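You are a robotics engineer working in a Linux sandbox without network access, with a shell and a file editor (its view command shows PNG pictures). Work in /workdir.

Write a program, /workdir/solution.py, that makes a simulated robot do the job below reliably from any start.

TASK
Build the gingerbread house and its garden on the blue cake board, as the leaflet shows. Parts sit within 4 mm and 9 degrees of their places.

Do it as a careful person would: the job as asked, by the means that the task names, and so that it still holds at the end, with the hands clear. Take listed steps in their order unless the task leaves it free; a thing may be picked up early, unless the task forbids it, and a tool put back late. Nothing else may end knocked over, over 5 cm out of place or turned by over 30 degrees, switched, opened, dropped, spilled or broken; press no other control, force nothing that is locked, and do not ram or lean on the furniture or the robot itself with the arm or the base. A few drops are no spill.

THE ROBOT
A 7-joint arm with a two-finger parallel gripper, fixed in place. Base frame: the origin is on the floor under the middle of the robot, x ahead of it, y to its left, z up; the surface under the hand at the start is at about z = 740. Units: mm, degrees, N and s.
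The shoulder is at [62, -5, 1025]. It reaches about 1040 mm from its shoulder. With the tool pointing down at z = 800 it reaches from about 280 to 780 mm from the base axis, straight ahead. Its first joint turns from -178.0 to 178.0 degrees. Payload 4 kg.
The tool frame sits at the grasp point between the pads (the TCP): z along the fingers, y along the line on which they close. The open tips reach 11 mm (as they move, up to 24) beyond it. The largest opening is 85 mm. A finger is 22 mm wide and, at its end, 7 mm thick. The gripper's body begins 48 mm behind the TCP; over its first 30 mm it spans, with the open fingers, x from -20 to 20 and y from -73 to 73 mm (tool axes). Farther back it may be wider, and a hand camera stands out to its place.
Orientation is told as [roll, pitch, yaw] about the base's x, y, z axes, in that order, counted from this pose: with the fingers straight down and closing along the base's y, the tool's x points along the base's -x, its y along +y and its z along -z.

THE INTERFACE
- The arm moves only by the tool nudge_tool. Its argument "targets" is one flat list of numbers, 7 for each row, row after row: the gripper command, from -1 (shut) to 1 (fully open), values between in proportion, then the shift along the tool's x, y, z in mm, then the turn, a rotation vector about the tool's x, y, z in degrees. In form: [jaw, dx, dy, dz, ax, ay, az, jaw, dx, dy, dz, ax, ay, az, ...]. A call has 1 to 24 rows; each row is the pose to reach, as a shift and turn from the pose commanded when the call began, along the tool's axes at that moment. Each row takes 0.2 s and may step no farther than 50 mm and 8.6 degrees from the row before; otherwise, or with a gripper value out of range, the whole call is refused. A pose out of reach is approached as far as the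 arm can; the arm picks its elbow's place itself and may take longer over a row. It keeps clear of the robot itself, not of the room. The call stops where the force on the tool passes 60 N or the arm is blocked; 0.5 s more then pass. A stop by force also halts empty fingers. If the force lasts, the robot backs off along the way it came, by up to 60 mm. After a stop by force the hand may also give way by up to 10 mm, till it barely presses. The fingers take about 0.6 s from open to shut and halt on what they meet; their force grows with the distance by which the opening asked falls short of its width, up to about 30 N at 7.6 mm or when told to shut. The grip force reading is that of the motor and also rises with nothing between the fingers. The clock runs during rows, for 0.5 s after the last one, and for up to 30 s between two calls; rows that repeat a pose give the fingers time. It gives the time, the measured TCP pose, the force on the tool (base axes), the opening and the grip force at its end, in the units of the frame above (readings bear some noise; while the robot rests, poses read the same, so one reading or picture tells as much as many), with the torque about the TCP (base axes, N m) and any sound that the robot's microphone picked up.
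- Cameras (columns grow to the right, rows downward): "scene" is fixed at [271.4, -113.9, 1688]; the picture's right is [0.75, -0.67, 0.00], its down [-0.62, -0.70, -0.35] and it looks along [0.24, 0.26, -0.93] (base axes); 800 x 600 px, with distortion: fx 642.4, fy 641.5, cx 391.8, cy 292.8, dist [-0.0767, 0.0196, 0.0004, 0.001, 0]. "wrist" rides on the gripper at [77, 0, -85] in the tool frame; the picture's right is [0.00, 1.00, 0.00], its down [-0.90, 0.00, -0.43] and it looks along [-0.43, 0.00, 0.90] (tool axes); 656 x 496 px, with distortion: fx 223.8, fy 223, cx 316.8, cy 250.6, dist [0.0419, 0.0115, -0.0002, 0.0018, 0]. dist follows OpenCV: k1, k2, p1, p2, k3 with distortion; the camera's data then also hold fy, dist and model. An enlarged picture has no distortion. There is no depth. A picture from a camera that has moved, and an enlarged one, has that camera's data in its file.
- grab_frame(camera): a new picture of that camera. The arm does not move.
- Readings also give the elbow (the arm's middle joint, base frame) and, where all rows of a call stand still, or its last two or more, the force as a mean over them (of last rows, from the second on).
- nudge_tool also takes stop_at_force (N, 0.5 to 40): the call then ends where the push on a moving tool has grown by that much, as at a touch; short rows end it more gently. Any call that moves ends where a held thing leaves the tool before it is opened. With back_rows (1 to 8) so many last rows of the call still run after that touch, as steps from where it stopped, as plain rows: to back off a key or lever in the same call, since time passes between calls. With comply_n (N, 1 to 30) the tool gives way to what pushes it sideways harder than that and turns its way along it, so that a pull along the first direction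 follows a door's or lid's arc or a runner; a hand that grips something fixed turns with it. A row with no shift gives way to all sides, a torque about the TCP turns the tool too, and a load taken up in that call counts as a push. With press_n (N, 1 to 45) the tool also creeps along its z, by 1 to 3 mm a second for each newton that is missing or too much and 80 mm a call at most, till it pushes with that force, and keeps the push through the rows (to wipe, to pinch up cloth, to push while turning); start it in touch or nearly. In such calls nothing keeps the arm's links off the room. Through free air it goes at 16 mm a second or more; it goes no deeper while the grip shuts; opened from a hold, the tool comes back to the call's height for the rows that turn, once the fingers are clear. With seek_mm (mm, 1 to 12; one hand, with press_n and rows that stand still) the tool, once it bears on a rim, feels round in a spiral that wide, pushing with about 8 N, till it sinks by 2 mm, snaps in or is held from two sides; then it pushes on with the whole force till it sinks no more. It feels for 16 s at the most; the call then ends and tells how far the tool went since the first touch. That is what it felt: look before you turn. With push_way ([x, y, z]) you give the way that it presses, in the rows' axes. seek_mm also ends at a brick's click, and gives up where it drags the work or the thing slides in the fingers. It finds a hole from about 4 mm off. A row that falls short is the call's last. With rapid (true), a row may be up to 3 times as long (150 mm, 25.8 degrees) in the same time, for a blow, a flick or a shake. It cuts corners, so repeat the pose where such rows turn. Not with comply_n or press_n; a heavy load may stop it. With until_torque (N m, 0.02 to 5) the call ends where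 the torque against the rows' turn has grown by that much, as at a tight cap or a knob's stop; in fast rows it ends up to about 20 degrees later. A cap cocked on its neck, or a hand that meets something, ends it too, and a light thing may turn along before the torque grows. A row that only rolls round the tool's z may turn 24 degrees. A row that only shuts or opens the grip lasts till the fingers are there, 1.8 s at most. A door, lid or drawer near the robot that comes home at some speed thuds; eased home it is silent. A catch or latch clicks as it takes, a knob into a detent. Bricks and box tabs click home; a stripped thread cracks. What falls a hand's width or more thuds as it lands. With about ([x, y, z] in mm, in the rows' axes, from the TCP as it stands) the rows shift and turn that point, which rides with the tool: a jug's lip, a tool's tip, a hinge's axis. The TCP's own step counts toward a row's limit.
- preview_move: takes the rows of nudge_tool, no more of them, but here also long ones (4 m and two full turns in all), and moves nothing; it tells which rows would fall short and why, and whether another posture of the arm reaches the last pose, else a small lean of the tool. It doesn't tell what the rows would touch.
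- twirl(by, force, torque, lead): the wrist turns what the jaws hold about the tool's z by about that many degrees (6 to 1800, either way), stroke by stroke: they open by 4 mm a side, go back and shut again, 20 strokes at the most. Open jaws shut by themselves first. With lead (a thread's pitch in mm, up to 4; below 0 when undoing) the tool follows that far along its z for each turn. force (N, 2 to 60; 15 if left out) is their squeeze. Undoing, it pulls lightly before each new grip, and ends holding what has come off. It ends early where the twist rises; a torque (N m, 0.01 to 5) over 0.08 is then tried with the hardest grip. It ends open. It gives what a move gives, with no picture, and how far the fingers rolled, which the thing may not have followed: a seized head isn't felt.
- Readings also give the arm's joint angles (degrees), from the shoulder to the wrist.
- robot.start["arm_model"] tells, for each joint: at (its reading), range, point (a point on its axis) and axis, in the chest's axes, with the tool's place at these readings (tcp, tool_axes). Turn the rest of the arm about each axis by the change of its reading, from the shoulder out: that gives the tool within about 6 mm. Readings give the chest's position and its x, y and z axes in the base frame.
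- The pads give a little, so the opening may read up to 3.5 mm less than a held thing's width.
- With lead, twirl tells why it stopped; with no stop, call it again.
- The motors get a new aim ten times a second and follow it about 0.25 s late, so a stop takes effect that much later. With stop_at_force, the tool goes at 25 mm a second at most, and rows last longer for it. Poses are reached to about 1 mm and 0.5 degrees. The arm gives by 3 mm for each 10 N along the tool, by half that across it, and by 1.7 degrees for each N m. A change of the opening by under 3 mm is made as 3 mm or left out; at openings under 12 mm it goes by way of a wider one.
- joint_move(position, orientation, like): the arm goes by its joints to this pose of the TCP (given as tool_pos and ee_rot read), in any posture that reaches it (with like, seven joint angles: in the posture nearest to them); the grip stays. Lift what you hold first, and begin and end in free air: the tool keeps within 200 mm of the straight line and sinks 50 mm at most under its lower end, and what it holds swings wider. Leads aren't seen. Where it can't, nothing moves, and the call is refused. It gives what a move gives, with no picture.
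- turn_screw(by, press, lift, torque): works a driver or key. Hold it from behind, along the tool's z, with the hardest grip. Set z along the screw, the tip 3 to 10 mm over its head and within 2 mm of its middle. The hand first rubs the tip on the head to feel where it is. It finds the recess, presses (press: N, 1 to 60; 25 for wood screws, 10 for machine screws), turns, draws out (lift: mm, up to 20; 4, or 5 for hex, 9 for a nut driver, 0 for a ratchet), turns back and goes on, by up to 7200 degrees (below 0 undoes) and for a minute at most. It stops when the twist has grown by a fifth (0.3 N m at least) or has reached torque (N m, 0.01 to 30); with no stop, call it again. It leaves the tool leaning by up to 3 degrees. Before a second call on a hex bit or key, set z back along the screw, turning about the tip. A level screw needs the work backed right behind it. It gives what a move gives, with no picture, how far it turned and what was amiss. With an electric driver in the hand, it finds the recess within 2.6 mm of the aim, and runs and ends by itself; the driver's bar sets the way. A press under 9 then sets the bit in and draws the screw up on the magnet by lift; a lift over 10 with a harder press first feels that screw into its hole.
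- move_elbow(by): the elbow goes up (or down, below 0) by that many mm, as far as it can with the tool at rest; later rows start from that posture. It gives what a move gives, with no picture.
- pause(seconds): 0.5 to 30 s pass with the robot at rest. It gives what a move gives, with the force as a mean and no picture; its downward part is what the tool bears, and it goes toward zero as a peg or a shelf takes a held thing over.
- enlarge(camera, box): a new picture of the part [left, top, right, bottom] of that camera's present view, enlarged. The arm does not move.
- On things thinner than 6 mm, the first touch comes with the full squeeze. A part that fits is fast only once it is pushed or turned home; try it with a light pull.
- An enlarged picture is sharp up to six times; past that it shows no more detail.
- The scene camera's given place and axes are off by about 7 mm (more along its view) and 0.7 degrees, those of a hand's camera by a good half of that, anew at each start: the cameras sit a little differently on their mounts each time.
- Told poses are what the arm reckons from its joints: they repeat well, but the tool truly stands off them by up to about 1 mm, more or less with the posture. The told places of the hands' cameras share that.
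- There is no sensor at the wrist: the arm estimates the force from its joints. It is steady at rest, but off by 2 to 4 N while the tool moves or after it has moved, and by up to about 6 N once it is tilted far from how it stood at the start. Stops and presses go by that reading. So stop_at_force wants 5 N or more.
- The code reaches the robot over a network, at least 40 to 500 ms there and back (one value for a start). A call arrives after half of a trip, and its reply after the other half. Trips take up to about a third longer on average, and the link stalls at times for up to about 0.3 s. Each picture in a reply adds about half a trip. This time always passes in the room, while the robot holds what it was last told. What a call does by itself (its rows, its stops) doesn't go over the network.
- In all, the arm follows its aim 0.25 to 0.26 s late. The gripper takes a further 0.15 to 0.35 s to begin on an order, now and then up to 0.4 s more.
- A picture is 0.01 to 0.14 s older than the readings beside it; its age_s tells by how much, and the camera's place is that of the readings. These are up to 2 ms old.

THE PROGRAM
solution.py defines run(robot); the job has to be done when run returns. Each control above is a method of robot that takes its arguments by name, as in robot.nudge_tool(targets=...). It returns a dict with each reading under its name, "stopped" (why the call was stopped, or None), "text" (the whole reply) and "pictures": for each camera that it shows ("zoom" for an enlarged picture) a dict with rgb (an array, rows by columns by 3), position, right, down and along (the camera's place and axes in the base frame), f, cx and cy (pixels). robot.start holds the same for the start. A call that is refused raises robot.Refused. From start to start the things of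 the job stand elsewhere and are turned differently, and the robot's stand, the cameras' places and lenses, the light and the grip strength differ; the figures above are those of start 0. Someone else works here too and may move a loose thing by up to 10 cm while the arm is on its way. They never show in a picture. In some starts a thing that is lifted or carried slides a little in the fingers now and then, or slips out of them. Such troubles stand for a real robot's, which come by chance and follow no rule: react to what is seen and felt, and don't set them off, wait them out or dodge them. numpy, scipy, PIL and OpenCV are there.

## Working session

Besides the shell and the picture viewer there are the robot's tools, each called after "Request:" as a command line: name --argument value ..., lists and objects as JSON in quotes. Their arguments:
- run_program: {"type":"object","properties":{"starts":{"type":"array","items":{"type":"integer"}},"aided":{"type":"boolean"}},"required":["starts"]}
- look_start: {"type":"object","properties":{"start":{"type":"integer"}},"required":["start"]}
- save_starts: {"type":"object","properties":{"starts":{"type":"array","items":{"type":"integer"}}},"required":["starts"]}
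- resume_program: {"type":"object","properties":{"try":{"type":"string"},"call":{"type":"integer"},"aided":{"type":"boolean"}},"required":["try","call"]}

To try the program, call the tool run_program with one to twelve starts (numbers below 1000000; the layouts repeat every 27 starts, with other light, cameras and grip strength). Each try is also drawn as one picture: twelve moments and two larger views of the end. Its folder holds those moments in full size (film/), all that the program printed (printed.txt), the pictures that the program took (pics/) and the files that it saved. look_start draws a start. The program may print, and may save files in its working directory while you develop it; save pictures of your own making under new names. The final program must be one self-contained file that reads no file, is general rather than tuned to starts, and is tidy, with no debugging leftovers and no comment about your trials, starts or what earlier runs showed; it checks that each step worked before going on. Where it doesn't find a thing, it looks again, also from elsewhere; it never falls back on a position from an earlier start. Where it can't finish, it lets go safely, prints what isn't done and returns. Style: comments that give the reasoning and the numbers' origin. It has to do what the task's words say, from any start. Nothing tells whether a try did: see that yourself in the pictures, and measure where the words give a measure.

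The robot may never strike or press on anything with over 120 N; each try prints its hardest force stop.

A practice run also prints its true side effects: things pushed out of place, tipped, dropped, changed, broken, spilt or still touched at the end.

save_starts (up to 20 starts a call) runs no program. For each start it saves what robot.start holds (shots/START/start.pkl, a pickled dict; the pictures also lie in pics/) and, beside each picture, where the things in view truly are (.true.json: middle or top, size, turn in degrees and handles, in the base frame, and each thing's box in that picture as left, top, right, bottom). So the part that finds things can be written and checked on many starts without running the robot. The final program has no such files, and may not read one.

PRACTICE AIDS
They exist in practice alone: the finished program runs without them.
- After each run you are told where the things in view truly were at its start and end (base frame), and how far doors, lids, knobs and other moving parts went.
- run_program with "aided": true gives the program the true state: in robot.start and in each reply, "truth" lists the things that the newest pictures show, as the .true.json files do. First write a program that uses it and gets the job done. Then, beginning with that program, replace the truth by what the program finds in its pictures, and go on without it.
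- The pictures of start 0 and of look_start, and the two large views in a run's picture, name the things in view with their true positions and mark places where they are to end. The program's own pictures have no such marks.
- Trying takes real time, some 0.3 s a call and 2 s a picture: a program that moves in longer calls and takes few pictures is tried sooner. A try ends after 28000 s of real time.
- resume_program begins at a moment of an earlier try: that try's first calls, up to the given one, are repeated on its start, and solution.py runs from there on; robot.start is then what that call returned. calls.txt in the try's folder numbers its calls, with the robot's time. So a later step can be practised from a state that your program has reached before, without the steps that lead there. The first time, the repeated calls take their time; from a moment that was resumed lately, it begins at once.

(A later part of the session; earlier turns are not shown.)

```bash
cd /workdir && wc -l src/*.py && cat src/a_geom.py src/b_models.py
```

```text
  317 src/a_geom.py
  136 src/b_models.py
  378 src/c_vision.py
  184 src/d_arm.py
  144 src/e_parts.py
  162 src/f_bench.py
  291 src/g_finder.py
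  113 src/h_planner.py
  158 src/i_builder.py
   67 src/z_dev.py
 1950 total
import collections
import contextlib
import copy
import itertools
from functools import lru_cache

import cv2
import numpy as np
from scipy.spatial.transform import Rotation

# ------------------------------------------------------------------ poses
# A pose is a 4 x 4 matrix; lengths are in mm and angles in degrees.

X, Y, Z = np.eye(3)


def pose(at=(0, 0, 0), x=0, y=0, z=0):
    """The pose at a point, turned about z, then its own y, then its own x."""
    T = np.eye(4)
    T[:3, :3] = Rotation.from_euler("ZYX", [z, y, x], degrees=True).as_matrix()
    T[:3, 3] = at
    return T


def twist(v):
    """The pose of a shift v[:3] and a rotation vector v[3:]."""
    T = np.eye(4)
    T[:3, :3] = Rotation.from_rotvec(v[3:], degrees=True).as_matrix()
    T[:3, 3] = v[:3]
    return T


def untwist(T):
    return np.r_[T[:3, 3], Rotation.from_matrix(T[:3, :3]).as_rotvec(degrees=True)]


def inv(T):
    return np.linalg.inv(T)


def apply(T, points):
    """Points carried by one pose, or by each of a stack of poses."""
    moved = np.asarray(points, float) @ np.swapaxes(T[..., :3, :3], -1, -2)
    return moved + (T[:3, 3] if T.ndim == 2 else T[..., None, :3, 3])


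def shifted(T, by):
    T = T.copy()
    T[..., :3, 3] += by
    return T


def unit(v):
    return v / np.linalg.norm(v, axis=-1, keepdims=True).clip(1e-9)


def angle(a, b):
    return np.degrees(np.arccos(np.clip(np.sum(unit(a) * unit(b), -1), -1, 1)))


def apart(A, B):
    """The distance and the turn between two poses."""
    v = untwist(inv(A) @ B)
    return np.linalg.norm(v[:3]), np.linalg.norm(v[3:])


def heading(T):
    return np.degrees(np.arctan2(T[1, 0], T[0, 0]))


def between(A, B, share):
    """The pose so far along the straight line and the shortest turn from A to B."""
    return A @ twist(untwist(inv(A) @ B) * share)


# ------------------------------------------------------------------ solids

class Shape:
    """An outline in x-z, drawn out to y = +-half, or spun round z if half is None.

    It gives signed distances (for clearance and for what hides what) and the
    edges that a camera would see (for fitting to pictures).
    """

    def __init__(self, outline, half, colour, at=None):
        P = np.array(outline, float)
        if np.sum(P[:, 0] * np.roll(P[:, 1], -1) - P[:, 1] * np.roll(P[:, 0], -1)) < 0:
            P = P[::-1]
        self.outline, self.half, self.colour = P, half, colour
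        self.T = np.eye(4) if at is None else at
        self.back = inv(self.T)
        (x0, z0), (x1, z1) = P.min(0), P.max(0)
        self.low = np.array([-x1, -x1, z0] if half is None else [x0, -half, z0])
        self.high = np.array([x1, x1 if half is None else half, z1])
        self.corners = apply(self.T, list(itertools.product(*zip(self.low, self.high))))
        self.sides = np.roll(P, -1, 0) - P
        self.normals = unit(self.sides[:, ::-1] * [1, -1])
        self.cell = max(0.2, np.ptp(P, axis=0).max() / 500)
        self._field = None
        self._sample_edges(max(1.5, np.ptp(P, axis=0).max() / 70))

    def moved(self, T):
        other = copy.copy(self)
        other.T, other.back, other.corners = T @ self.T, inv(T @ self.T), apply(T, self.corners)
        return other

    def _sample_edges(self, step):
        P, N = self.outline, self.normals
        counts = np.maximum(1, np.round(np.linalg.norm(self.sides, axis=1) / step)).astype(int)
        side = np.repeat(np.arange(len(P)), counts)
        share = np.concatenate([(np.arange(n) + 0.5) / n for n in counts])
        self.rim, self.rim_normals = P[side] + self.sides[side] * share[:, None], N[side]
        sharp = np.sum(N * np.roll(N, 1, 0), 1) < 0.9

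        def lift(v, y=0.0):
            return np.c_[v[:, 0], np.full(len(v), y), v[:, 1]]

        # Each entry: points, tangents, the normals of the two faces that meet
        # there, and whether they meet sharply enough to show as a crease.
        edges = []
        if self.half is None:
            for i in np.flatnonzero(sharp & (P[:, 0] > 0.5)):
                n = max(12, int(2 * np.pi * P[i, 0] / step))
                R = Rotation.from_euler("z", np.arange(n)[:, None] * 2 * np.pi / n)
                p, a, b = lift(np.array([P[i], N[i - 1], N[i]]))
                edges.append((R.apply(p), R.apply(Y), R.apply(a), R.apply(b), np.ones(n, bool)))
        else:
            n = len(side)
            for s in (-1, 1):
                edges.append((lift(self.rim, s * self.half), lift(unit(self.sides[side])),
                              lift(N[side]), np.tile(s * Y, (n, 1)), np.ones(n, bool)))
            n = max(2, int(2 * self.half / step))
            for y in ((np.arange(n) + 0.5) / n * 2 - 1) * (self.half - 0.5):
                edges.append((lift(P, y), np.tile(Y, (len(P), 1)), lift(np.roll(N, 1, 0)), lift(N), sharp))
        self.edges = [np.concatenate(c) for c in zip(*edges)]

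    def _flat_distance(self, u):
        """Signed distance to the outline, from a raster with a 3 mm margin."""
        origin = self.outline.min(0) - 3
        if self._field is None:
            outline = self.outline
            if self.half is None:
                outline = np.where((outline[:, :1] < 0.01) & (X[:2] > 0), -10.0, outline)
            w, h = ((np.ptp(self.outline, axis=0) + 6) / self.cell).astype(int) + 1
            mask = np.zeros((h, w), np.uint8)
            cv2.fillPoly(mask, [np.round((outline - origin) / self.cell * 16).astype(np.int32)], 1, shift=4)
            outside, inside = (cv2.distanceTransform(m, cv2.DIST_L2, 5) for m in (1 - mask, mask))
            self._field = (outside - np.maximum(inside - 1, 0)) * self.cell
        g = (u - origin) / self.cell
        k = np.clip(np.round(g), 0, np.array(self._field.shape[::-1]) - 1).astype(int)
        beyond = np.maximum(np.linalg.norm(g - k, axis=-1) - 1, 0) * self.cell
        return self._field[k[..., 1], k[..., 0]] + beyond

    def local_distance(self, p):
        if self.half is None:
            return self._flat_distance(np.stack([np.hypot(p[..., 0], p[..., 1]), p[..., 2]], -1))
        a, b = self._flat_distance(p[..., ::2]), np.abs(p[..., 1]) - self.half
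        return np.where((a > 0) & (b > 0), np.hypot(a, b), np.maximum(a, b))

    def hides(self, points, eye, depth):
        """Whether the line from each point to the eye goes over depth into the shape."""
        p = apply(self.back, points)
        d = apply(self.back, eye) - p
        length = np.linalg.norm(d, axis=1)
        d = d / length[:, None] + 1e-9
        grow = max(0.0, -depth)
        a, b = (self.low - grow - p) / d, (self.high + grow - p) / d
        near, far = np.minimum(a, b).max(1).clip(0.5), np.minimum(np.maximum(a, b).min(1), length)
        hidden = far > near
        i = np.flatnonzero(hidden)
        if len(i):
            n = int(np.clip((far - near)[i].max() / 1.5, 6, 40))
            s = near[i, None] + (far - near)[i, None] * (np.arange(n) + 0.5) / n
            hidden[i] = self.local_distance(p[i, None] + s[..., None] * d[i, None]).min(1) < -depth
        return hidden

    def contour(self, eye):
        """Edge points facing the eye, their outward normals across the line of
        sight, and which of them lie on the silhouette; all in the body's frame."""
        e = apply(self.back, eye)
        p, m, rim = self._straight_edges(e)
        if self.half is None:
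            q, n = self._round_edges(e)
            p, m, rim = np.r_[p, q], np.r_[m, n], np.r_[rim, np.ones(len(q), bool)]
        return apply(self.T, p), m @ self.T[:3, :3].T, rim

    def _straight_edges(self, e):
        if not self.edges:
            return np.zeros((0, 3)), np.zeros((0, 3)), np.zeros(0, bool)
        p, t, a, b, sharp = self.edges
        ray = unit(e - p)
        fa, fb = np.sum(a * ray, 1), np.sum(b * ray, 1)
        rim = fa * fb < 0
        m = np.cross(t, ray)
        # A crease beside a face seen at a grazing angle can't be told from the
        # silhouette next to it, and an edge seen end on has no direction.
        keep = (rim | (sharp & (np.minimum(fa, fb) > 0.12))) & (np.linalg.norm(m, axis=1) > 0.2)
        m = unit(m) * np.where(np.sum(m * (a + b), 1) < 0, -1, 1)[:, None]
        return p[keep], m[keep], rim[keep]

    def _round_edges(self, e):
        (r, z), (nr, nz) = self.rim.T, self.rim_normals.T
        c = (nr * r - nz * (e[2] - z)) / (nr * np.hypot(e[0], e[1]) + 1e-9)
        ok = (np.abs(c) < 1) & (r > 0.3)
        turn = np.arctan2(e[1], e[0]) + np.r_[np.arccos(c[ok]), -np.arccos(c[ok])]
        r, z, nr, nz = (np.tile(v[ok], 2) for v in (r, z, nr, nz))
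        return (np.c_[r * np.cos(turn), r * np.sin(turn), z],
                np.c_[nr * np.cos(turn), nr * np.sin(turn), nz])

    def facets(self):
        """Flat polygons that together cover the shape from any side, in the body's frame."""
        if self.half is None:
            rings = [[(r * c, r * s, z) for r, z in self.outline] for c, s in arc((0, 0), 1, 0, 180, 8)]
            return [apply(self.T, ring + [(-x, -y, z) for x, y, z in ring[::-1]]) for ring in rings]
        a, b = (apply(self.T, np.insert(self.outline, 1, y, 1)) for y in (-self.half, self.half))
        return [a, b, *np.stack([a, np.roll(a, 1, 0), np.roll(b, 1, 0), b], 1)]

    def skin(self, step):
        """Points all over the surface, about step apart, in the body's frame."""
        rim = np.concatenate([p + np.arange(0, 1, 1 / np.ceil(np.linalg.norm(d) / step + 1e-9))[:, None] * d
                              for p, d in zip(self.outline, self.sides)])
        rim = rim[np.sort(np.unique(np.round(rim / step * 2), axis=0, return_index=True)[1])]
        if self.half is None:
            points = [(r * np.cos(a), r * np.sin(a), z) for r, z in rim
                      for a in np.linspace(0, 2 * np.pi, int(2 * np.pi * r / step) + 3, endpoint=False)]
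        else:
            ys = np.linspace(-self.half, self.half, int(2 * self.half / step) + 2)
            grid = np.mgrid[self.low[0] + step / 2:self.high[0]:step, self.low[2] + step / 2:self.high[2]:step]
            grid = grid.reshape(2, -1).T
            face = grid[self._flat_distance(grid) < -step / 3]
            points = [(x, y, z) for x, z in rim for y in ys] + [(x, y, z) for x, z in face for y in ys[[0, -1]]]
        return apply(self.T, points)


class Ball(Shape):
    def __init__(self, radius, colour, at=None):
        super().__init__(arc((0, 0), radius, -90, 90, 16), None, colour, at)
        self.radius, self.edges = radius, []

    def _round_edges(self, e):
        way, lean = unit(e), self.radius / np.linalg.norm(e)
        u = unit(np.cross(way, [0.3, 0.5, 0.8]))
        a = np.linspace(0, 2 * np.pi, 48, endpoint=False)[:, None]
        n = lean * way + np.sqrt(1 - lean ** 2) * (np.cos(a) * u + np.sin(a) * np.cross(way, u))
        return self.radius * n, n


def arc(centre, radius, start, end, n):
    a = np.radians(np.linspace(start, end, n + 1))
    return list(np.array(centre) + radius * np.c_[np.cos(a), np.sin(a)])


def mirrored(right):
    """A whole outline from its right half, given from the bottom to the top."""
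    return [tuple(p) for p in right] + [(-x, z) for x, z in right[::-1] if x > 1e-6]


def block(x0, x1, y0, y1, z0, z1, colour):
    return Shape([(x0, z0), (x1, z0), (x1, z1), (x0, z1)], (y1 - y0) / 2, colour, pose((0, (y0 + y1) / 2, 0)))


class Solid:
    """A rigid set of shapes."""

    def __init__(self, shapes):
        self.shapes = shapes
        corners = np.concatenate([s.corners for s in shapes])
        self.low, self.high = corners.min(0), corners.max(0)
        self.middle = (self.low + self.high) / 2
        self.radius = np.linalg.norm(self.high - self.middle)

    def distance(self, points, cap):
        """Signed distance of points in the solid's frame, or cap where it is more."""
        d = np.full(points.shape[:-1], float(cap))
        near = np.all((points > self.low - cap) & (points < self.high + cap), -1)
        if near.any():
            p = points[near]
            best = np.full(len(p), float(cap))
            for s in self.shapes:
                i = np.all((p > s.corners.min(0) - cap) & (p < s.corners.max(0) + cap), 1)
                if i.any():
                    best[i] = np.minimum(best[i], s.local_distance(apply(s.back, p[i])))
            d[near] = best
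        return d

    def hides(self, points, eye, depth):
        way = unit(eye - points)
        along = np.sum((self.middle - points) * way, 1).clip(0)
        miss = np.linalg.norm(points + way * along[:, None] - self.middle, axis=1)
        i = np.flatnonzero(miss < self.radius + max(0, -depth))
        hidden = np.zeros(len(points), bool)
        for s in self.shapes if len(i) else []:
            hidden[i] |= s.hides(points[i], eye, depth)
        return hidden

    @lru_cache(maxsize=None)
    def skin(self, step):
        """Surface points and their colours."""
        sets = [s.skin(step) for s in self.shapes]
        points = np.concatenate(sets)
        colours = np.concatenate([np.full(len(p), s.colour) for p, s in zip(sets, self.shapes)])
        outer = self.distance(points, 1) > -0.8
        return points[outer], colours[outer]

    @lru_cache(maxsize=None)
    def patches(self, count):
        """So many points spread evenly over the surface, with their normals and colours."""
        points, colours = self.skin(max(1.0, self.radius / 40))
        chosen = np.random.default_rng(0).permutation(len(points))[:count]
        points = points[chosen]
        slope = [self.distance(points + 0.6 * way, 3) - self.distance(points - 0.6 * way, 3) for way in (X, Y, Z)]
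        return points, unit(np.transpose(slope)), colours[chosen]


def joined(things):
    """One solid made of several (solid, pose) pairs."""
    return Solid([s.moved(T) for solid, T in things for s in solid.shapes])
from a_geom import *  # DEV

# ------------------------------------------------------------------ the hand

PAD = 7.0          # a finger's thickness at its end
LINK = 57.1        # the length of the links on which a finger swings


def tip(opening):
    """How far the finger tips reach past the TCP: 11 mm when open, 24 when shut."""
    return 0.94 * np.sqrt(LINK ** 2 - (opening / 2 - 5.2) ** 2) - 29.6


def link(a, b, radius):
    """The outline of a bar with round ends."""
    way = np.degrees(np.arctan2(b[1] - a[1], b[0] - a[0]))
    return arc(a, radius, way + 90, way + 270, 4) + arc(b, radius, way - 90, way + 90, 4)


@lru_cache(maxsize=None)
def fingers(opening):
    """Both fingers with their four-bar linkages, in the tool frame."""
    y, z = opening / 2, tip(opening)
    swing = 33.4 - np.degrees(np.arcsin((y - 5.2) / LINK))
    knee = arc((30.6, -83.1), 31.8, swing, swing, 1)[0]
    pad = [(-11, z - 37.5), (11, z - 37.5), *arc((7, z - 4), 4, 0, 90, 3), *arc((-7, z - 4), 4, 90, 180, 3)]
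    back = [(y + 5, z - 5), (y + 13, z - 5), (y + 15, z - 36), (y + 27, z - 45), (y + 25, z - 56), (y + 5, z - 46)]
    bars = ((back, 7.5), (link((y + 7.8, z - 44.4), (12.7, -76.6), 6.5), 18.5),
            (link((y + 25.7, z - 50.9), knee, 6.5), 13.5), (link(knee, (30.6, -83.1), 8), 13.5))
    shapes = []
    for side in (-1, 1):
        shapes.append(Shape(pad, PAD / 2, None, pose((0, side * (y + PAD / 2), 0))))
        shapes += [Shape(outline, half, None, pose(z=90 * side)) for outline, half in bars]
    return Solid(shapes)


# The gripper's base, the wrist, the hand camera and the module behind it.
WRIST = Solid([
    Shape([(0, -66), (20, -66), (39, -80), (39, -145), (48, -150), (48, -330), (0, -330)], None, None),
    block(35, 103, -20, 20, -125, -76, None),
    block(35, 80, -48, 48, -175, -140, None),
])
WRIST_LENGTH = 310     # from the TCP to the middle of the wrist


@lru_cache(maxsize=None)
def hand_points(opening):
    return np.r_[fingers(opening).skin(5)[0], WRIST.skin(12)[0]]


# ------------------------------------------------------------------ the kit
# Sizes are those of the kit's parts. A plate's frame is at the middle of its foot,
# with z up and y through its thickness.

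THICK = 7.0
TABLE_TOP = 740.0


def plate(right, colour="ginger"):
    return Solid([Shape(mirrored(right), THICK / 2, colour)])


def rails(at, half, colour):
    """Two chamfered rails that leave 0.6 mm on each side of a plate."""
    profile = [(4.1, 0), (7.65, 0), (7.65, 9.5), (5.55, 9.5), (4.1, 7.7)]
    return [Shape(profile, half, colour, at @ pose(z=turn)) for turn in (90, -90)]


def stops(at, x):
    """The two blocks that close a slot's ends."""
    profile = [(x, 0), (x + 2.4, 0), (x + 2.4, 7.2), (x + 1.9, 7.7), (x + 0.5, 7.7), (x, 7.2)]
    return [Shape(profile, 7.6, "white", at @ pose(z=turn)) for turn in (0, 180)]


def socket(at, colour):
    return [Shape([(2.8, 0), (7.9, 0), (6.55, 14.8), (4.0, 14.8), (2.8, 11)], None, colour, at)]


# Places on the board: its frame is at the middle of its top, y from the garden to the house.
HOUSE = pose((0, 52.6, 0))
FRONT, BACK = (HOUSE @ pose((0, y, 0)) for y in (-39.4, 39.4))
WALLS = [HOUSE @ pose((x, 0, 0), z=90) for x in (-44.5, 44.5)]
TREE = pose((-89.1, -32.4, 0))
FIGURE_SLOT = pose((83.0, -30.4, 0))
FENCE_SLOTS = [pose((x, -99.1, 0)) for x in (-72.9, 72.9)]
SOCKETS = [pose((x, -58.7, 0)) for x in (-24.3, 24.3)]

BOARD_THICK = 13.2
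BOARD_TOP = TABLE_TOP + BOARD_THICK
BOARD = Solid([block(-130, 130, -117.5, 117.5, -BOARD_THICK, 0, "blue")] + sum(
    [rails(at, 33.3, "white") + stops(at, 53.1) for at in (FRONT, BACK)]
    + [rails(at, 25, "white") for at in WALLS]
    + [rails(TREE @ pose((x, 0, 0)), 10.5, "white") for x in (-18.8, 18.8)] + [stops(TREE, 30.6)]
    + [rails(FIGURE_SLOT, 19, "white") + stops(FIGURE_SLOT, 20.5)]
    + [rails(at, 32.3, "white") + stops(at, 33.6) for at in FENCE_SLOTS]
    + [socket(at, "white") for at in SOCKETS], []))

# The two holders: frames at the middle of their tops, x along their length.
HOLDER_THICK = 10.0
HOLDER_SLAB = block(-162.5, 162.5, -67.5, 67.5, -HOLDER_THICK, 0, "wood")
SLOTS = [pose((45 * k, 0, 0), z=90) for k in range(-3, 4)]
FENCE_RESTS = [pose((x, 0, 0), z=90) for x in (-140, -98)]
ROOF_RESTS = [pose((x, 0, 0)) for x in (-35, 57)]
STICK_RESTS = [pose((135, y, 0)) for y in (-46, 46)]
SLOTTED = Solid([HOLDER_SLAB] + sum([rails(at, 32, "wood") for at in SLOTS], []))
FLAT = Solid([HOLDER_SLAB] + sum([rails(at, 30, "wood") for at in FENCE_RESTS]
                                 + [socket(at, "wood") for at in STICK_RESTS], []))

# The leaflet is an A3 card that leans back by 27 degrees; its frame is at the middle
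# of its lower edge, y away from the reader.
CARD = Shape([(-210, 0), (210, 0), (210, 297), (-210, 297)], 0.5, "white", pose(x=-27))
LEAFLET = Solid([CARD])
LEAFLET_ROOM = Solid([Shape([(-3, 0), (195, 0), (140, 272), (130, 272)], 218, None, pose(z=90))])

GABLE = [(50.1, 0), (50.1, 48.4), (59.3, 55.0), (66.5, 64.3), (62.9, 66.9), (57.3, 61.2), (0, 106)]
TIERS = [(29.1, 0), (29.1, 11.8), (19.9, 28.4), (24.3, 28.4), (15.3, 47.6), (18.6, 47.6)]
PITCH = 38.0       # of the gables' slopes
STICK = 56.5       # from the middle of a lollipop's head to the end of its stick

WINDOW = plate(GABLE)
DOOR = plate(arc((0, 34.2), 13.1, 90, 0, 6) + [(13.1, 0)] + GABLE)
SIDE = plate([(34.5, 0), (34.5, 62)])
FORKED = plate(TIERS + [(9.8, 66), (6.1, 66), (4.25, 62), (4.25, 34.5), (0, 34.5)], "green")
POINTED = plate([(0, 35.7), (4.25, 35.7), (4.25, 4), (6.1, 0)] + TIERS + [(0.3, 86)], "green")
FIGURE = plate([(0, 19), (5, 0), (18.9, 0), (18.9, 11), (11.1, 29), (11.1, 36.3)] + arc((20.3, 41.2), 4.8, -90, 90, 6)
               + [(5, 47.5)] + arc((0, 56.8), 10.6, -50, 90, 8))
FENCE = plate([(32.1, 0), (32.1, 26.4), (24.1, 33.2), (16, 26.4), (8, 33.2), (0, 26.4)])
ROOF = Solid([block(-34.6, 34.6, -54, 54, 0, THICK, "ginger"),
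              Shape([(0, 7), (8.9, 7), (8.7, 19), (7.4, 22.5), (4.5, 25.3), (0, 25.3)], None, "red")])
CHIMNEY = Solid([Shape(mirrored([(0, 12.3), (15.9, 0), (15.9, 33.3)]), 10.9, "ginger"),
                 block(-16.2, 16.2, -11.2, 11.2, 33.3, 36.5, "white")])


def lollipop(colour):
    """Its frame is at the middle of the head, with the stick along -z."""
    return Solid([Ball(11, colour), Shape([(0, -STICK), (2, -STICK), (2, -10), (0, -10)], None, "white")])
```

```bash
cd /workdir && cat src/c_vision.py src/d_arm.py
```

```text
from b_models import *  # DEV

# ------------------------------------------------------------------ pictures

# Colours as ranges of u = log(red / green) and v = log(green / blue), which
# hardly change with shade. They hold once the camera's cast is taken out.
COLOURS = {
    "ginger": ((0.38, 0.90), (0.33, 3.0)),
    "green": ((-3.0, -0.20), (0.28, 3.0)),
    "blue": ((-0.50, -0.09), (-0.35, 0.0)),
    "white": ((-0.09, 0.13), (-0.10, 0.22)),
    "wood": ((0.10, 0.37), (0.19, 0.75)),
    "red": ((0.85, 3.0), (-0.60, 0.45)),
    "yellow": ((0.05, 0.45), (0.90, 5.0)),
}
BLUE_CHROMA = np.array([-0.20, -0.125])   # the board under neutral light
WOOD_CHROMA = np.array([0.12, 0.24])      # and the table


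def within(value, low, high, soft=0.04):
    return np.clip(np.minimum(value - low, high - value) / (2 * soft) + 0.5, 0, 1)


def sample(image, uv):
    """The image at these pixel places, 0 outside it."""
    flat = uv.reshape(-1, 2).astype(np.float32)
    padded = np.zeros((-(-max(len(flat), 1) // 1024) * 1024, 2), np.float32)
    padded[:len(flat)] = flat
    out = cv2.remap(image, padded.reshape(-1, 1024, 2), None, cv2.INTER_LINEAR)
    return out.reshape(-1, *image.shape[2:])[:len(flat)].reshape(uv.shape[:-1] + image.shape[2:])


def camera_pose(picture):
    T = np.eye(4)
    T[:3, :3] = Rotation.from_matrix(np.c_[picture["right"], picture["down"], picture["along"]]).as_matrix()
    T[:3, 3] = picture["position"]
    return T


class View:
    """An undistorted picture and the pose it was taken from.

    screens are the (solid, pose) pairs of the robot that may stand in its way;
    wobble is how far (mm) it may be shifted against other views.
    """

    def __init__(self, picture, T, cast=(0, 0), screens=(), wobble=0.3):
        self.rgb, self.f = picture["rgb"], picture["f"]
        self.centre = np.array([picture["cx"], picture["cy"]])
        self.size = np.array(self.rgb.shape[1::-1])
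        self.T, self.cast, self.screens, self.wobble = T, cast, list(screens), wobble
        self._cache = {}

    @property
    def eye(self):
        return self.T[:3, 3]

    def project(self, points):
        p = (points - self.eye) @ self.T[:3, :3]
        return self.f * p[..., :2] / p[..., 2:].clip(1) + self.centre

    def ray(self, uv):
        d = (np.asarray(uv) - self.centre) / self.f
        return np.concatenate([d, np.ones_like(d[..., :1])], -1) @ self.T[:3, :3].T

    def on_level(self, uv, z):
        ray = self.ray(uv)
        return self.eye + ray * (z - self.eye[2]) / ray[..., 2:]

    def scale(self, points):
        """Pixels per mm at these points."""
        return self.f / ((points - self.eye) @ self.T[:3, 2]).clip(1)

    def frames(self, points, margin=3):
        uv = self.project(points)
        return np.all((uv > margin) & (uv < self.size - 1 - margin), -1)

    def sees(self, points, others=()):
        """Which points are in the picture with neither the robot nor others before them."""
        seen = self.frames(points)
        for things, depth in ((self.screens, -1.0), (others, 0.3)):
            for solid, T in things:
                i = np.flatnonzero(seen)
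                if len(i):
                    back = inv(T)
                    seen[i] = ~solid.hides(apply(back, points[i]), apply(back, self.eye), depth)
        return seen

    def _kept(self, key, make):
        if key not in self._cache:
            self._cache[key] = make()
        return self._cache[key]

    def smooth(self, blur):
        return self._kept(blur, lambda: cv2.GaussianBlur(self.rgb.astype(np.float32), (0, 0), blur))

    def chroma(self):
        def make():
            log = np.log(self.smooth(1.0) + 6)
            return log[..., :2] - log[..., 1:] - np.float32(self.cast)
        return self._kept("chroma", make)

    def colour(self, name, blur=0):
        """How much each pixel is of this colour, 0 to 1."""
        def make():
            if blur:
                return cv2.GaussianBlur(self.colour(name), (0, 0), blur)
            (u, v), uv = COLOURS[name], self.chroma()
            share = within(uv[..., 0], *u) * within(uv[..., 1], *v)
            # The black fingers are as colourless as icing.
            return share * within(self.smooth(1.0)[..., 1], 50, 999, 15) if name == "white" else share
        return self._kept((name, blur), make)

    def cover(self, things, colour=None):
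        """The pixels covered by these things, or by their shapes of one colour."""
        mask = np.zeros(self.rgb.shape[:2], np.uint8)
        for solid, T in things:
            for shape in solid.shapes:
                if colour in (None, shape.colour):
                    drawn = [self.project(apply(T, facet)).clip(-9000, 9000) for facet in shape.facets()]
                    if shape.half is None:
                        drawn = [cv2.convexHull(np.concatenate(drawn).astype(np.float32))]
                    for polygon in drawn:
                        cv2.fillPoly(mask, [np.round(polygon).astype(np.int32)], 1)
        return mask

    def forget(self):
        self._cache = {}


# ------------------------------------------------------------------ fitting a solid to pictures

SWELL = 0.15


class Edges:
    """The edges of a solid that a view should show, in the solid's frame."""

    def __init__(self, solid, T, view, others):
        eye = apply(inv(T), view.eye)
        found = [(s.colour, *s.contour(eye)) for s in solid.shapes if s.colour in COLOURS]
        colour = np.concatenate([np.full(len(p), c) for c, p, _, _ in found])
        p, m, rim = (np.concatenate(c) for c in list(zip(*found))[1:])
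        # Both sides of an edge have to be in sight for it to be measured.
        seen = view.sees(apply(T, p + 0.15 * m), [(solid, T), *others])
        for side in (-0.8, 0.8):
            seen[seen] = view.sees(apply(T, p + side * m)[seen], others)
        self.view, self.colour, self.p, self.m, self.rim = view, colour[seen], p[seen], m[seen], rim[seen]
        # A silhouette before something of its own colour need not show.
        self.plain = self.rim.copy()
        outside = view.project(apply(T, self.p + 0.8 * self.m))
        for name in set(self.colour) & {"ginger", "green"}:
            self.plain &= (self.colour != name) | (sample(view.cover(others, name), outside) == 0)

    def measure(self, T, reach):
        """Scan across each edge and score every place where the picture has one."""
        view, n = self.view, len(self.p)
        p, m = apply(T, self.p), self.m @ T[:3, :3].T
        self.pixel = 1 / view.scale(p)
        step = np.maximum(reach / 9, 0.8 * self.pixel)
        blur = float(np.clip(2 ** np.round(np.log2(np.median(step / self.pixel) * 0.7)), 0.5, 4))
        taps = np.arange(-13, 14)
        line = p[:, None] + (step[:, None] * taps)[..., None] * m[:, None]
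        along = np.cross(m, unit(p - view.eye)) * np.maximum(self.pixel * 1.5, 0.35)[:, None]
        uv = np.stack([view.project(line + k * along[:, None]) for k in (-1, 0, 1)])
        rgb = sample(view.smooth(blur), uv).mean(0)
        inside = np.zeros((n, len(taps)), np.float32)
        for name in set(self.colour):
            i = self.colour == name
            inside[i] = sample(view.colour(name), uv[:, i]).mean(0)
        # A change of hue counts for more than one of brightness, which shadows also give.
        change = rgb[:, 2:] - rgb[:, :-2]
        level = rgb[:, 2:] + rgb[:, :-2] + 30
        relative = 2 * change / level
        contrast = np.abs(relative.mean(2)) + 3 * relative.std(2)
        strength = np.linalg.norm(change, axis=2) + 3 * (relative.std(2) * level.mean(2))
        a, b, c = strength[:, 1:-3], strength[:, 2:-2], strength[:, 3:-1]
        peak = (b >= a) & (b > c) & view.frames(line, 1)[:, 3:-3]
        self.places = step[:, None] * (taps[3:-3] + (0.5 * (a - c) / (a - 2 * b + c - 1e-6)).clip(-0.5, 0.5))
        before = np.maximum(inside[:, :-6], inside[:, 1:-5])
        after = np.minimum(inside[:, 6:], inside[:, 5:-1])
        fitting = np.where(self.rim[:, None], (0.05 + before) * (1 - 0.65 * after), 0.4 * before * after)
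        self.scores = peak * fitting * np.clip((contrast[:, 2:-2] - 0.03) / 0.15, 0, 1)

    def match(self, moved, spread):
        """For edges moved so far since the scan: the gap to the likeliest place, and its score."""
        gaps = self.places - moved[:, None]
        spread = np.maximum(spread, self.pixel)[:, None]
        best = np.argmax(self.scores / (1 + (gaps / spread) ** 2) ** 2, 1)
        rows = np.arange(len(best))
        return gaps[rows, best], self.scores[rows, best]


class Fit:
    """A pose found in pictures. quality is the share of the silhouette that lies on
    edges of the right colour, count the number of edge points looked at, doubt the
    standard error along each axis, and mount the correction of the camera's pose."""

    def __init__(self, T, quality=0.0, count=0, doubt=None, mount=None):
        self.T, self.quality, self.count, self.doubt, self.mount = T, quality, count, doubt, mount


def levers(T, p, m):
    """How a small shift and turn in the frame T move the points p along m."""
    p, m = apply(inv(T), p), m @ T[:3, :3]
    return np.c_[m, np.radians(np.cross(p, m))]


def fit(solid, T, views, freedom, others=(), reach=4.0, pivot=None, mount=None):
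    """Move a solid from T until its edges lie on those in the views.

    freedom gives how far it may be expected to shift and turn along the axes of
    pivot (by default its own). With mount, the same for the camera on its mount,
    which is then solved for as well. The scans narrow from reach to 0.8 mm.
    """
    grip = np.eye(4) if pivot is None else inv(T) @ pivot
    first = T @ grip
    spreads = [freedom, np.full(6, 1e-4) if mount is None else mount]
    spreads += [np.full(3, v.wobble if len(views) > 1 else 1e-4) for v in views]
    # Blur makes silhouettes look a little swollen or shrunk, which must not pass for distance.
    spreads.append([SWELL])
    stiffness = 1 / np.concatenate(spreads).astype(float) ** 2
    state = np.zeros(len(stiffness))
    reaches = [reach * 0.55 ** k for k in range(8) if reach * 0.55 ** k > 1.0] + [0.8, 0.8]
    edges = []
    for k, span in enumerate(reaches):
        # A camera that is off by a pose sees what a true one would of a solid moved the other way.
        seen = [v.T @ inv(shifted(twist(state[6:12]), state[12 + 3 * i:15 + 3 * i])) @ inv(v.T) @ T
                for i, v in enumerate(views)]
        if k in (0, len(reaches) - 3):
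            edges = [Edges(solid, S, v, [(o, S @ inv(T) @ P) for o, P in others]) for S, v in zip(seen, views)]
        used = []
        for i, (e, S) in enumerate(zip(edges, seen)):
            if len(e.p) > 3:
                e.measure(S, span)
                p, m = apply(S, e.p), e.m @ S[:3, :3].T
                J = np.zeros((len(p), len(state)))
                J[:, :6], J[:, 6:12] = levers(S @ grip, p, m), -levers(e.view.T, p, m)
                J[:, 12 + 3 * i:15 + 3 * i], J[:, -1] = J[:, 6:9], e.rim
                used.append((e, J))
        if not used:
            return Fit(T)
        step = np.zeros(len(state))
        for spread in span * np.array([0.8, 0.55, 0.4, 0.3]):
            H, g = np.diag(stiffness), -stiffness * state
            for e, J in used:
                gap, score = e.match(J @ step + e.rim * state[-1], spread)
                # Neighbouring points share their errors, hence the floor of 0.4 mm.
                noise = 0.4 ** 2 + (1.5 * e.pixel) ** 2 + (0.5 * spread) ** 2
                w = score / noise / (1 + (gap / np.maximum(spread, e.pixel)) ** 2) ** 2
                H, g = H + (J.T * w) @ J, g + (J.T * w) @ (gap + J @ step)
            step = np.linalg.solve(H, g)
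        T = T @ grip @ twist(step[:6]) @ inv(grip)
        state = state + step
        state[:6] = untwist(inv(first) @ T @ grip)
    hits = []
    for e, J in used:
        gap, score = e.match(J[:, :-1] @ step[:-1] + e.rim * state[-1], 0.3)
        hits.append(((np.abs(gap) < np.maximum(0.5, 1.2 * e.pixel)) & (score > 0.12))[e.plain])
    hits = np.concatenate(hits)
    _state["swell"] = state[-1]  # DEV
    return Fit(T, hits.mean() if len(hits) else 0.0, len(hits), np.sqrt(np.diag(np.linalg.inv(H))[:6]),
               twist(state[6:12]))


# ------------------------------------------------------------------ searching pictures for a solid

class Pattern:
    """Fields of colour seen from above, to be searched for like a solid. Each is given by its
    colour and two opposite corners, between which it rises along y; all count the same."""

    def __init__(self, *fields):
        self.colours = np.array([colour for colour, _, _ in fields])
        self.corners = np.array([corners for _, *corners in fields], float)
        self.middle, self.radius = self.corners.mean((0, 1)), np.abs(self.corners).max()

    def patches(self, count):
        field = np.arange(count) % len(self.colours)
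        first, second = self.corners[field].transpose(1, 0, 2)
        shares = np.random.default_rng(0).random((count, 2))[:, [0, 1, 1]]
        return first + shares * (second - first), np.tile(Z, (count, 1)), self.colours[field]


class Clues:
    """Where some views show each colour, apart from what known things account for."""

    def __init__(self, views, known=()):
        self.views, self.known, self.maps = views, known, {}

    def map(self, view, colour, blur):
        """+1 where the view has the colour, -1 where it hasn't and 0 where that tells
        nothing, smoothed over blur mm at the height of the work."""
        key = (id(view), colour, blur)
        if key not in self.maps:
            scale = view.f / max(60, view.eye[2] - TABLE_TOP - 30)
            if blur:
                self.maps[key] = cv2.GaussianBlur(self.map(view, colour, 0), (0, 0), blur * scale)
            else:
                taken = view.cover(self.known, colour) | view.cover(view.screens)
                taken = cv2.dilate(taken, np.ones((int(2 * scale) * 2 + 1,) * 2, np.uint8))
                self.maps[key] = (2 * view.colour(colour) - 1) * (1 - taken)
        return self.maps[key]

    def spots(self, colour, points, blur, count):
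        """Those of the points at which the views agree best on this colour."""
        votes = np.array([sample(self.map(v, colour, blur), v.project(points)) for v in self.views])
        total = votes.sum(0) / np.sqrt(np.abs(votes).sum(0) + 1)
        best = np.argsort(-total)[:count]
        return points[best[total[best] > 0]]

    def likeness(self, solid, poses, blur, count=160):
        """For each pose, how well the solid's colours would cover those of the views.
        Each patch counts by the area that it turns to the camera."""
        points, normals, colours = solid.patches(count)
        total = np.zeros(len(poses))
        for first in range(0, len(poses), 4000):
            T = poses[first:first + 4000]
            for view in self.views:
                C = (inv(view.T) @ T).astype(np.float32)
                p = points.astype(np.float32) @ np.swapaxes(C[:, :3, :3], 1, 2) + C[:, None, :3, 3]
                uv = view.f * p[..., :2] / p[..., 2:].clip(1) + view.centre.astype(np.float32)
                way = -np.einsum("nji,nj->ni", C[:, :3, :3], unit(C[:, :3, 3]))
                facing = (way @ normals.T).clip(0)
                for colour in set(colours):
                    i = colours == colour
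                    shown = sample(self.map(view, colour, blur), uv[:, i])
                    total[first:first + 4000] += np.sum(shown * facing[:, i], 1)
        return total / len(points)

    def hunt(self, solid, poses, spread, keep=5, count=160):
        """The likeliest few poses of a solid, climbing from the best of those given.

        spread tells how far the given ones lie apart: shifts along, and turns
        about, the base's axes. Steps and smoothing shrink together.
        """
        if not len(poses):
            return []
        blur = max(1.0, 0.6 * spread[0])
        poses = distinct(solid, poses, self.likeness(solid, poses, blur, count), 4 * keep)
        random = np.random.default_rng(0)
        for share in (0.7, 0.5, 0.5, 0.3, 0.3, 0.15, 0.15):
            steps = random.normal(size=(len(poses), 40, 6)) * np.array(spread) * share
            steps[:, 0] = 0
            tries = np.repeat(poses[:, None], 40, 1)
            middles = apply(poses, [solid.middle])
            R = Rotation.from_rotvec(steps[..., 3:].reshape(-1, 3), degrees=True).as_matrix().reshape(-1, 40, 3, 3)
            tries[..., :3, :3] = R @ tries[..., :3, :3]
            tries[..., :3, 3] = middles + steps[..., :3] - tries[..., :3, :3] @ solid.middle
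            scores = self.likeness(solid, tries.reshape(-1, 4, 4), max(1.0, blur * share), 3 * count).reshape(-1, 40)
            poses = tries[np.arange(len(poses)), scores.argmax(1)]
        return list(distinct(solid, poses, scores.max(1), keep))


def distinct(solid, poses, scores, count):
    """The best poses, without those that nearly repeat a better one."""
    poses = poses[np.argsort(-scores)[:3000]]
    marks = apply(poses, [solid.middle, solid.middle + solid.radius * Z, solid.middle + solid.radius * X])
    chosen, free = [], np.ones(len(poses), bool)
    while free.any() and len(chosen) < count:
        chosen.append(free.argmax())
        free &= np.linalg.norm(marks - marks[chosen[-1]], axis=2).max(1) > 0.4 * solid.radius
    return poses[chosen]


def grid(centre, reach, step, levels):
    """Points step apart within reach of a centre, at each of the given heights."""
    xy = np.mgrid[-reach:reach:step, -reach:reach:step].reshape(2, -1).T
    xy = xy[np.linalg.norm(xy, axis=1) < reach] + centre[:2]
    return np.concatenate([np.c_[xy, np.full(len(xy), z)] for z in levels])


def spun(anchor, places, turn, stances=(np.eye(4),)):
    """All the poses with a solid's point anchor at one of the places: in each of the
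    stances and at headings turn degrees apart."""
    turns = np.array([pose(z=yaw) @ S @ pose(-np.array(anchor)) for S in stances for yaw in np.arange(0, 360, turn)])
    poses = np.repeat(turns[None], len(places), 0)
    poses[..., :3, 3] += np.reshape(places, (-1, 1, 3))
    return poses.reshape(-1, 4, 4)
from c_vision import *  # DEV

# ------------------------------------------------------------------ the arm

DOWN = pose(y=180)     # the tool's axes when its told orientation is zero


class Setback(Exception):
    """A step didn't go as planned; the job can go on after another look."""


class Chain:
    """The arm's kinematics, from the model that the robot gives at the start."""

    def __init__(self, start):
        model = start["arm_model"]
        chest = np.eye(4)
        chest[:3, :3], chest[:3, 3] = np.transpose(start["chest axes"]), start["chest position"]
        self.at = np.radians(model["at"])
        # Some room is kept to each limit, as the robot picks its elbow's place itself.
        self.low, self.high = (np.radians(model["range"]) + np.radians([8, -8])).T
        self.axes, self.points = unit(np.array(model["axis"]) @ chest[:3, :3].T), apply(chest, model["point"])
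        self.tool = np.eye(4)
        self.tool[:3, :3] = Rotation.from_matrix(chest[:3, :3] @ np.transpose(model["tool_axes"])).as_matrix()
        self.tool[:3, 3] = apply(chest, model["tcp"])
        self.shoulder = np.r_[self.points[0, :2], self.points[1, 2]]
        self.crossers = np.array([np.cross(np.eye(3), axis) for axis in self.axes])

    def forward(self, q):
        """For rows of joint angles: the tool's poses, and each joint's axis and a point on it."""
        R, t = np.tile(np.eye(3), (len(q), 1, 1)), np.zeros((len(q), 3))
        axes, points = np.empty((2, len(q), 7, 3))
        for j, K in enumerate(self.crossers):
            axes[:, j], points[:, j] = R @ self.axes[j], R @ self.points[j] + t
            turn = (q[:, j] - self.at[j])[:, None, None]
            R = R @ (np.eye(3) + np.sin(turn) * K + (1 - np.cos(turn)) * (K @ K))
            t = points[:, j] - R @ self.points[j]
        T = np.tile(np.eye(4), (len(q), 1, 1))
        T[:, :3, :3], T[:, :3, 3] = R @ self.tool[:3, :3], R @ self.tool[:3, 3] + t
        return T, axes, points

    def stretch(self, T):
        """How far beyond its comfortable range each pose takes the wrist: within 715 mm
        of the shoulder (the straight arm has 735) and 260 mm clear of the robot's axis."""
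        wrist = T[..., :3, 3] - WRIST_LENGTH * T[..., :3, 2]
        return np.maximum(np.linalg.norm(wrist - self.shoulder, axis=-1) - 715,
                          260 - np.linalg.norm(wrist[..., :2], axis=-1))

    def solve(self, T, roll=150):
        """Joint angles with the elbow up for each pose, and whether they reach it with
        the last joint within roll degrees of its middle."""
        T = np.reshape(T, (-1, 4, 4))
        wrist = T[:, :3, 3] - WRIST_LENGTH * T[:, :3, 2] - self.shoulder
        q = np.tile(np.radians([0, 35, 0, 75, 0, 70, 0]), (len(T), 1))
        q[:, 0] = np.arctan2(wrist[:, 1], wrist[:, 0])
        for k in range(30):
            F, axes, points = self.forward(q)
            if k == 0:
                D = np.swapaxes(F[:, :3, :3], 1, 2) @ T[:, :3, :3]
                q[:, 6] = -np.arctan2(D[:, 1, 0] - D[:, 0, 1], D[:, 0, 0] + D[:, 1, 1])
                continue
            # 300 mm of shift weigh as much as a radian of turn.
            turn = Rotation.from_matrix(T[:, :3, :3] @ np.swapaxes(F[:, :3, :3], 1, 2)).as_rotvec()
            error = np.c_[(T[:, :3, 3] - F[:, :3, 3]) / 300, turn][..., None]
            J = np.concatenate([np.cross(axes, F[:, None, :3, 3] - points) / 300, axes], 2)
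            drift = np.zeros((len(T), 7, 1))
            drift[:, 2, 0] = -0.3 * q[:, 2] * (k < 22)
            Jt = np.swapaxes(J, 1, 2)
            step = (drift + J @ np.linalg.solve(Jt @ J + 1e-3 * np.eye(6), error - Jt @ drift))[..., 0]
            q += step * np.minimum(1, 0.4 / np.abs(step).max(1, keepdims=True).clip(1e-9))
            q[:, :6] = q[:, :6].clip(self.low[:6], self.high[:6])
            q[:, 6] = (q[:, 6] + np.pi) % (2 * np.pi) - np.pi
        reached = np.linalg.norm(error[..., 0], axis=1) * 300 < 1
        return q, reached & (np.abs(q[:, 6]) < np.radians(roll)) & (self.stretch(T) < 0)


class Arm:
    """The robot's controls, and what it last told of itself."""

    def __init__(self, robot):
        self.robot, self.chain = robot, Chain(robot.start)
        self.note(robot.start)
        self.asked = min(85.0, self.opening)
        self.lens = robot.start["pictures"]["wrist"]
        self.told_camera = inv(self.T) @ camera_pose(self.lens)
        self.mount, self.cast = np.eye(4), np.zeros(2)

    @property
    def camera(self):
        """The hand camera's true pose in the tool frame."""
        return self.told_camera @ self.mount

    def note(self, reply, aim=None):
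        """Keep the readings, and the commanded pose from which the next rows will count.

        The tool ends about 0.3 mm and 0.15 degrees off that pose, at random. Chasing this
        error only makes the arm hunt, so within three times as much the reading corrects
        the aim by a small share only. After a stop, the reading is all there is to go by.
        """
        roll, pitch, yaw = reply["ee_rot"]
        self.T = pose(reply["tool_pos"], roll, pitch, yaw) @ DOWN
        self.q = np.radians(reply["joint angles"])
        self.opening, self.squeeze = reply["opening"], reply["grasp_force"]
        self.stopped = reply.get("stopped")
        self.aim = self.T
        if aim is not None and not self.stopped:
            usual, kept = np.repeat([0.9, 0.45], 3), np.repeat([0.8, 0.93], 3)
            self.aim = self.T @ twist(untwist(inv(self.T) @ aim).clip(-usual, usual) * kept)
        log("   arm", reply, None if aim is None else untwist(inv(aim) @ self.T))  # DEV

    def send(self, poses, **options):
        rows = [[2 * self.asked / 85 - 1, *untwist(inv(self.aim) @ T)] for T in poses]
        self.note(self.robot.nudge_tool(targets=np.ravel(rows).tolist(), **options), poses[-1])

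    def follow(self, path, stride=40, **options):
        """Go through the poses in straight lines, at most stride mm and 7.5 degrees a row."""
        poses = [self.aim]
        for B in path:
            A = poses[-1]
            distance, turn = apart(A, B)
            rows = int(max(distance / stride, turn / 7.5)) + 1
            poses += [between(A, B, (k + 1) / rows) for k in range(rows)]
        # The first and last steps are halved, so as not to jolt what is held.
        poses[0] = between(poses[0], poses[1], 0.5)
        poses[-1:] = [between(poses[-2], poses[-1], 0.7), poses[-1], poses[-1]]
        for batch in np.array_split(poses, -(-len(poses) // 24)):
            self.send(batch, **options)
            if self.stopped:
                raise Setback(f"the arm was stopped: {self.stopped}")
            distance, turn = apart(self.T, batch[-1])
            if distance > 8 or turn > 1.5:
                raise Setback("the arm fell short of its aim")

    def raise_elbow(self):
        """Over many moves the elbow drifts to one side, which uses up the joints' range."""
        if abs(np.degrees(self.q[2])) > 30:
            with contextlib.suppress(self.robot.Refused):
                self.note(self.robot.move_elbow(by=200), self.aim)

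    def unwind(self, T):
        """If the arm is wound far from its plain posture, go to T by the joints to end in
        that posture. For free air only. If that is refused, the arm works as it is."""
        plain = self.chain.solve([self.T, T])[0]
        if np.degrees(np.abs(self.q - plain[0])[:6].max()) > 45:
            angles = Rotation.from_matrix((T @ DOWN)[:3, :3]).as_euler("xyz", degrees=True)
            with contextlib.suppress(self.robot.Refused):
                self.note(self.robot.joint_move(position=T[:3, 3].tolist(), orientation=angles.tolist(),
                                                like=np.degrees(plain[1]).tolist()))

    def jaw(self, opening):
        self.asked = float(np.clip(opening, 0, 85))
        self.send([self.aim])

    def pinch(self, width, shortfalls):
        """Close on a thing of this width with about 3 N; False if it isn't what was expected.

        Gingerbread snaps under the 20 N that come once the opening asked is well under its
        width, so the ask creeps down in steps. Changes of under 3 mm aren't made as asked,
        so each step starts from an opening 6 mm wider.
        """
        for short in shortfalls:
            self.jaw(width + 6)
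            self.jaw(width - short)
            log("pinch", width, short, self.opening, self.squeeze)  # DEV
            if self.squeeze > (1.5 if short >= shortfalls[-2] else 2.3):
                return abs(self.opening - width) < 1.5
        return False

    def look(self, points, margin):
        """An enlarged hand picture of the part of the view that holds these points."""
        lens = self.lens
        p = apply(inv(self.T @ self.camera), points)
        p = p[:, :2] / p[:, 2:].clip(20)
        p *= 1 + lens["dist"][0] * np.sum(p ** 2, 1, keepdims=True).clip(0, 3)
        uv = p * lens["f"] + (lens["cx"], lens["cy"])
        size = np.array(lens["rgb"].shape[1::-1])
        low, high = (uv.min(0) - margin).clip(0, size), (uv.max(0) + margin).clip(0, size)
        half = size / 2 * np.clip(((high - low) / size).max(), 1 / 5, 1)
        middle = ((low + high) / 2).clip(half, size - half)
        box = np.r_[middle - half, middle + half].round().astype(int)
        picture = self.robot.enlarge(camera="wrist", box=box.tolist())["pictures"]["zoom"]
        view = View(picture, camera_pose(picture) @ self.mount, self.cast)
        record(view, picture, self)  # DEV
        return view
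```

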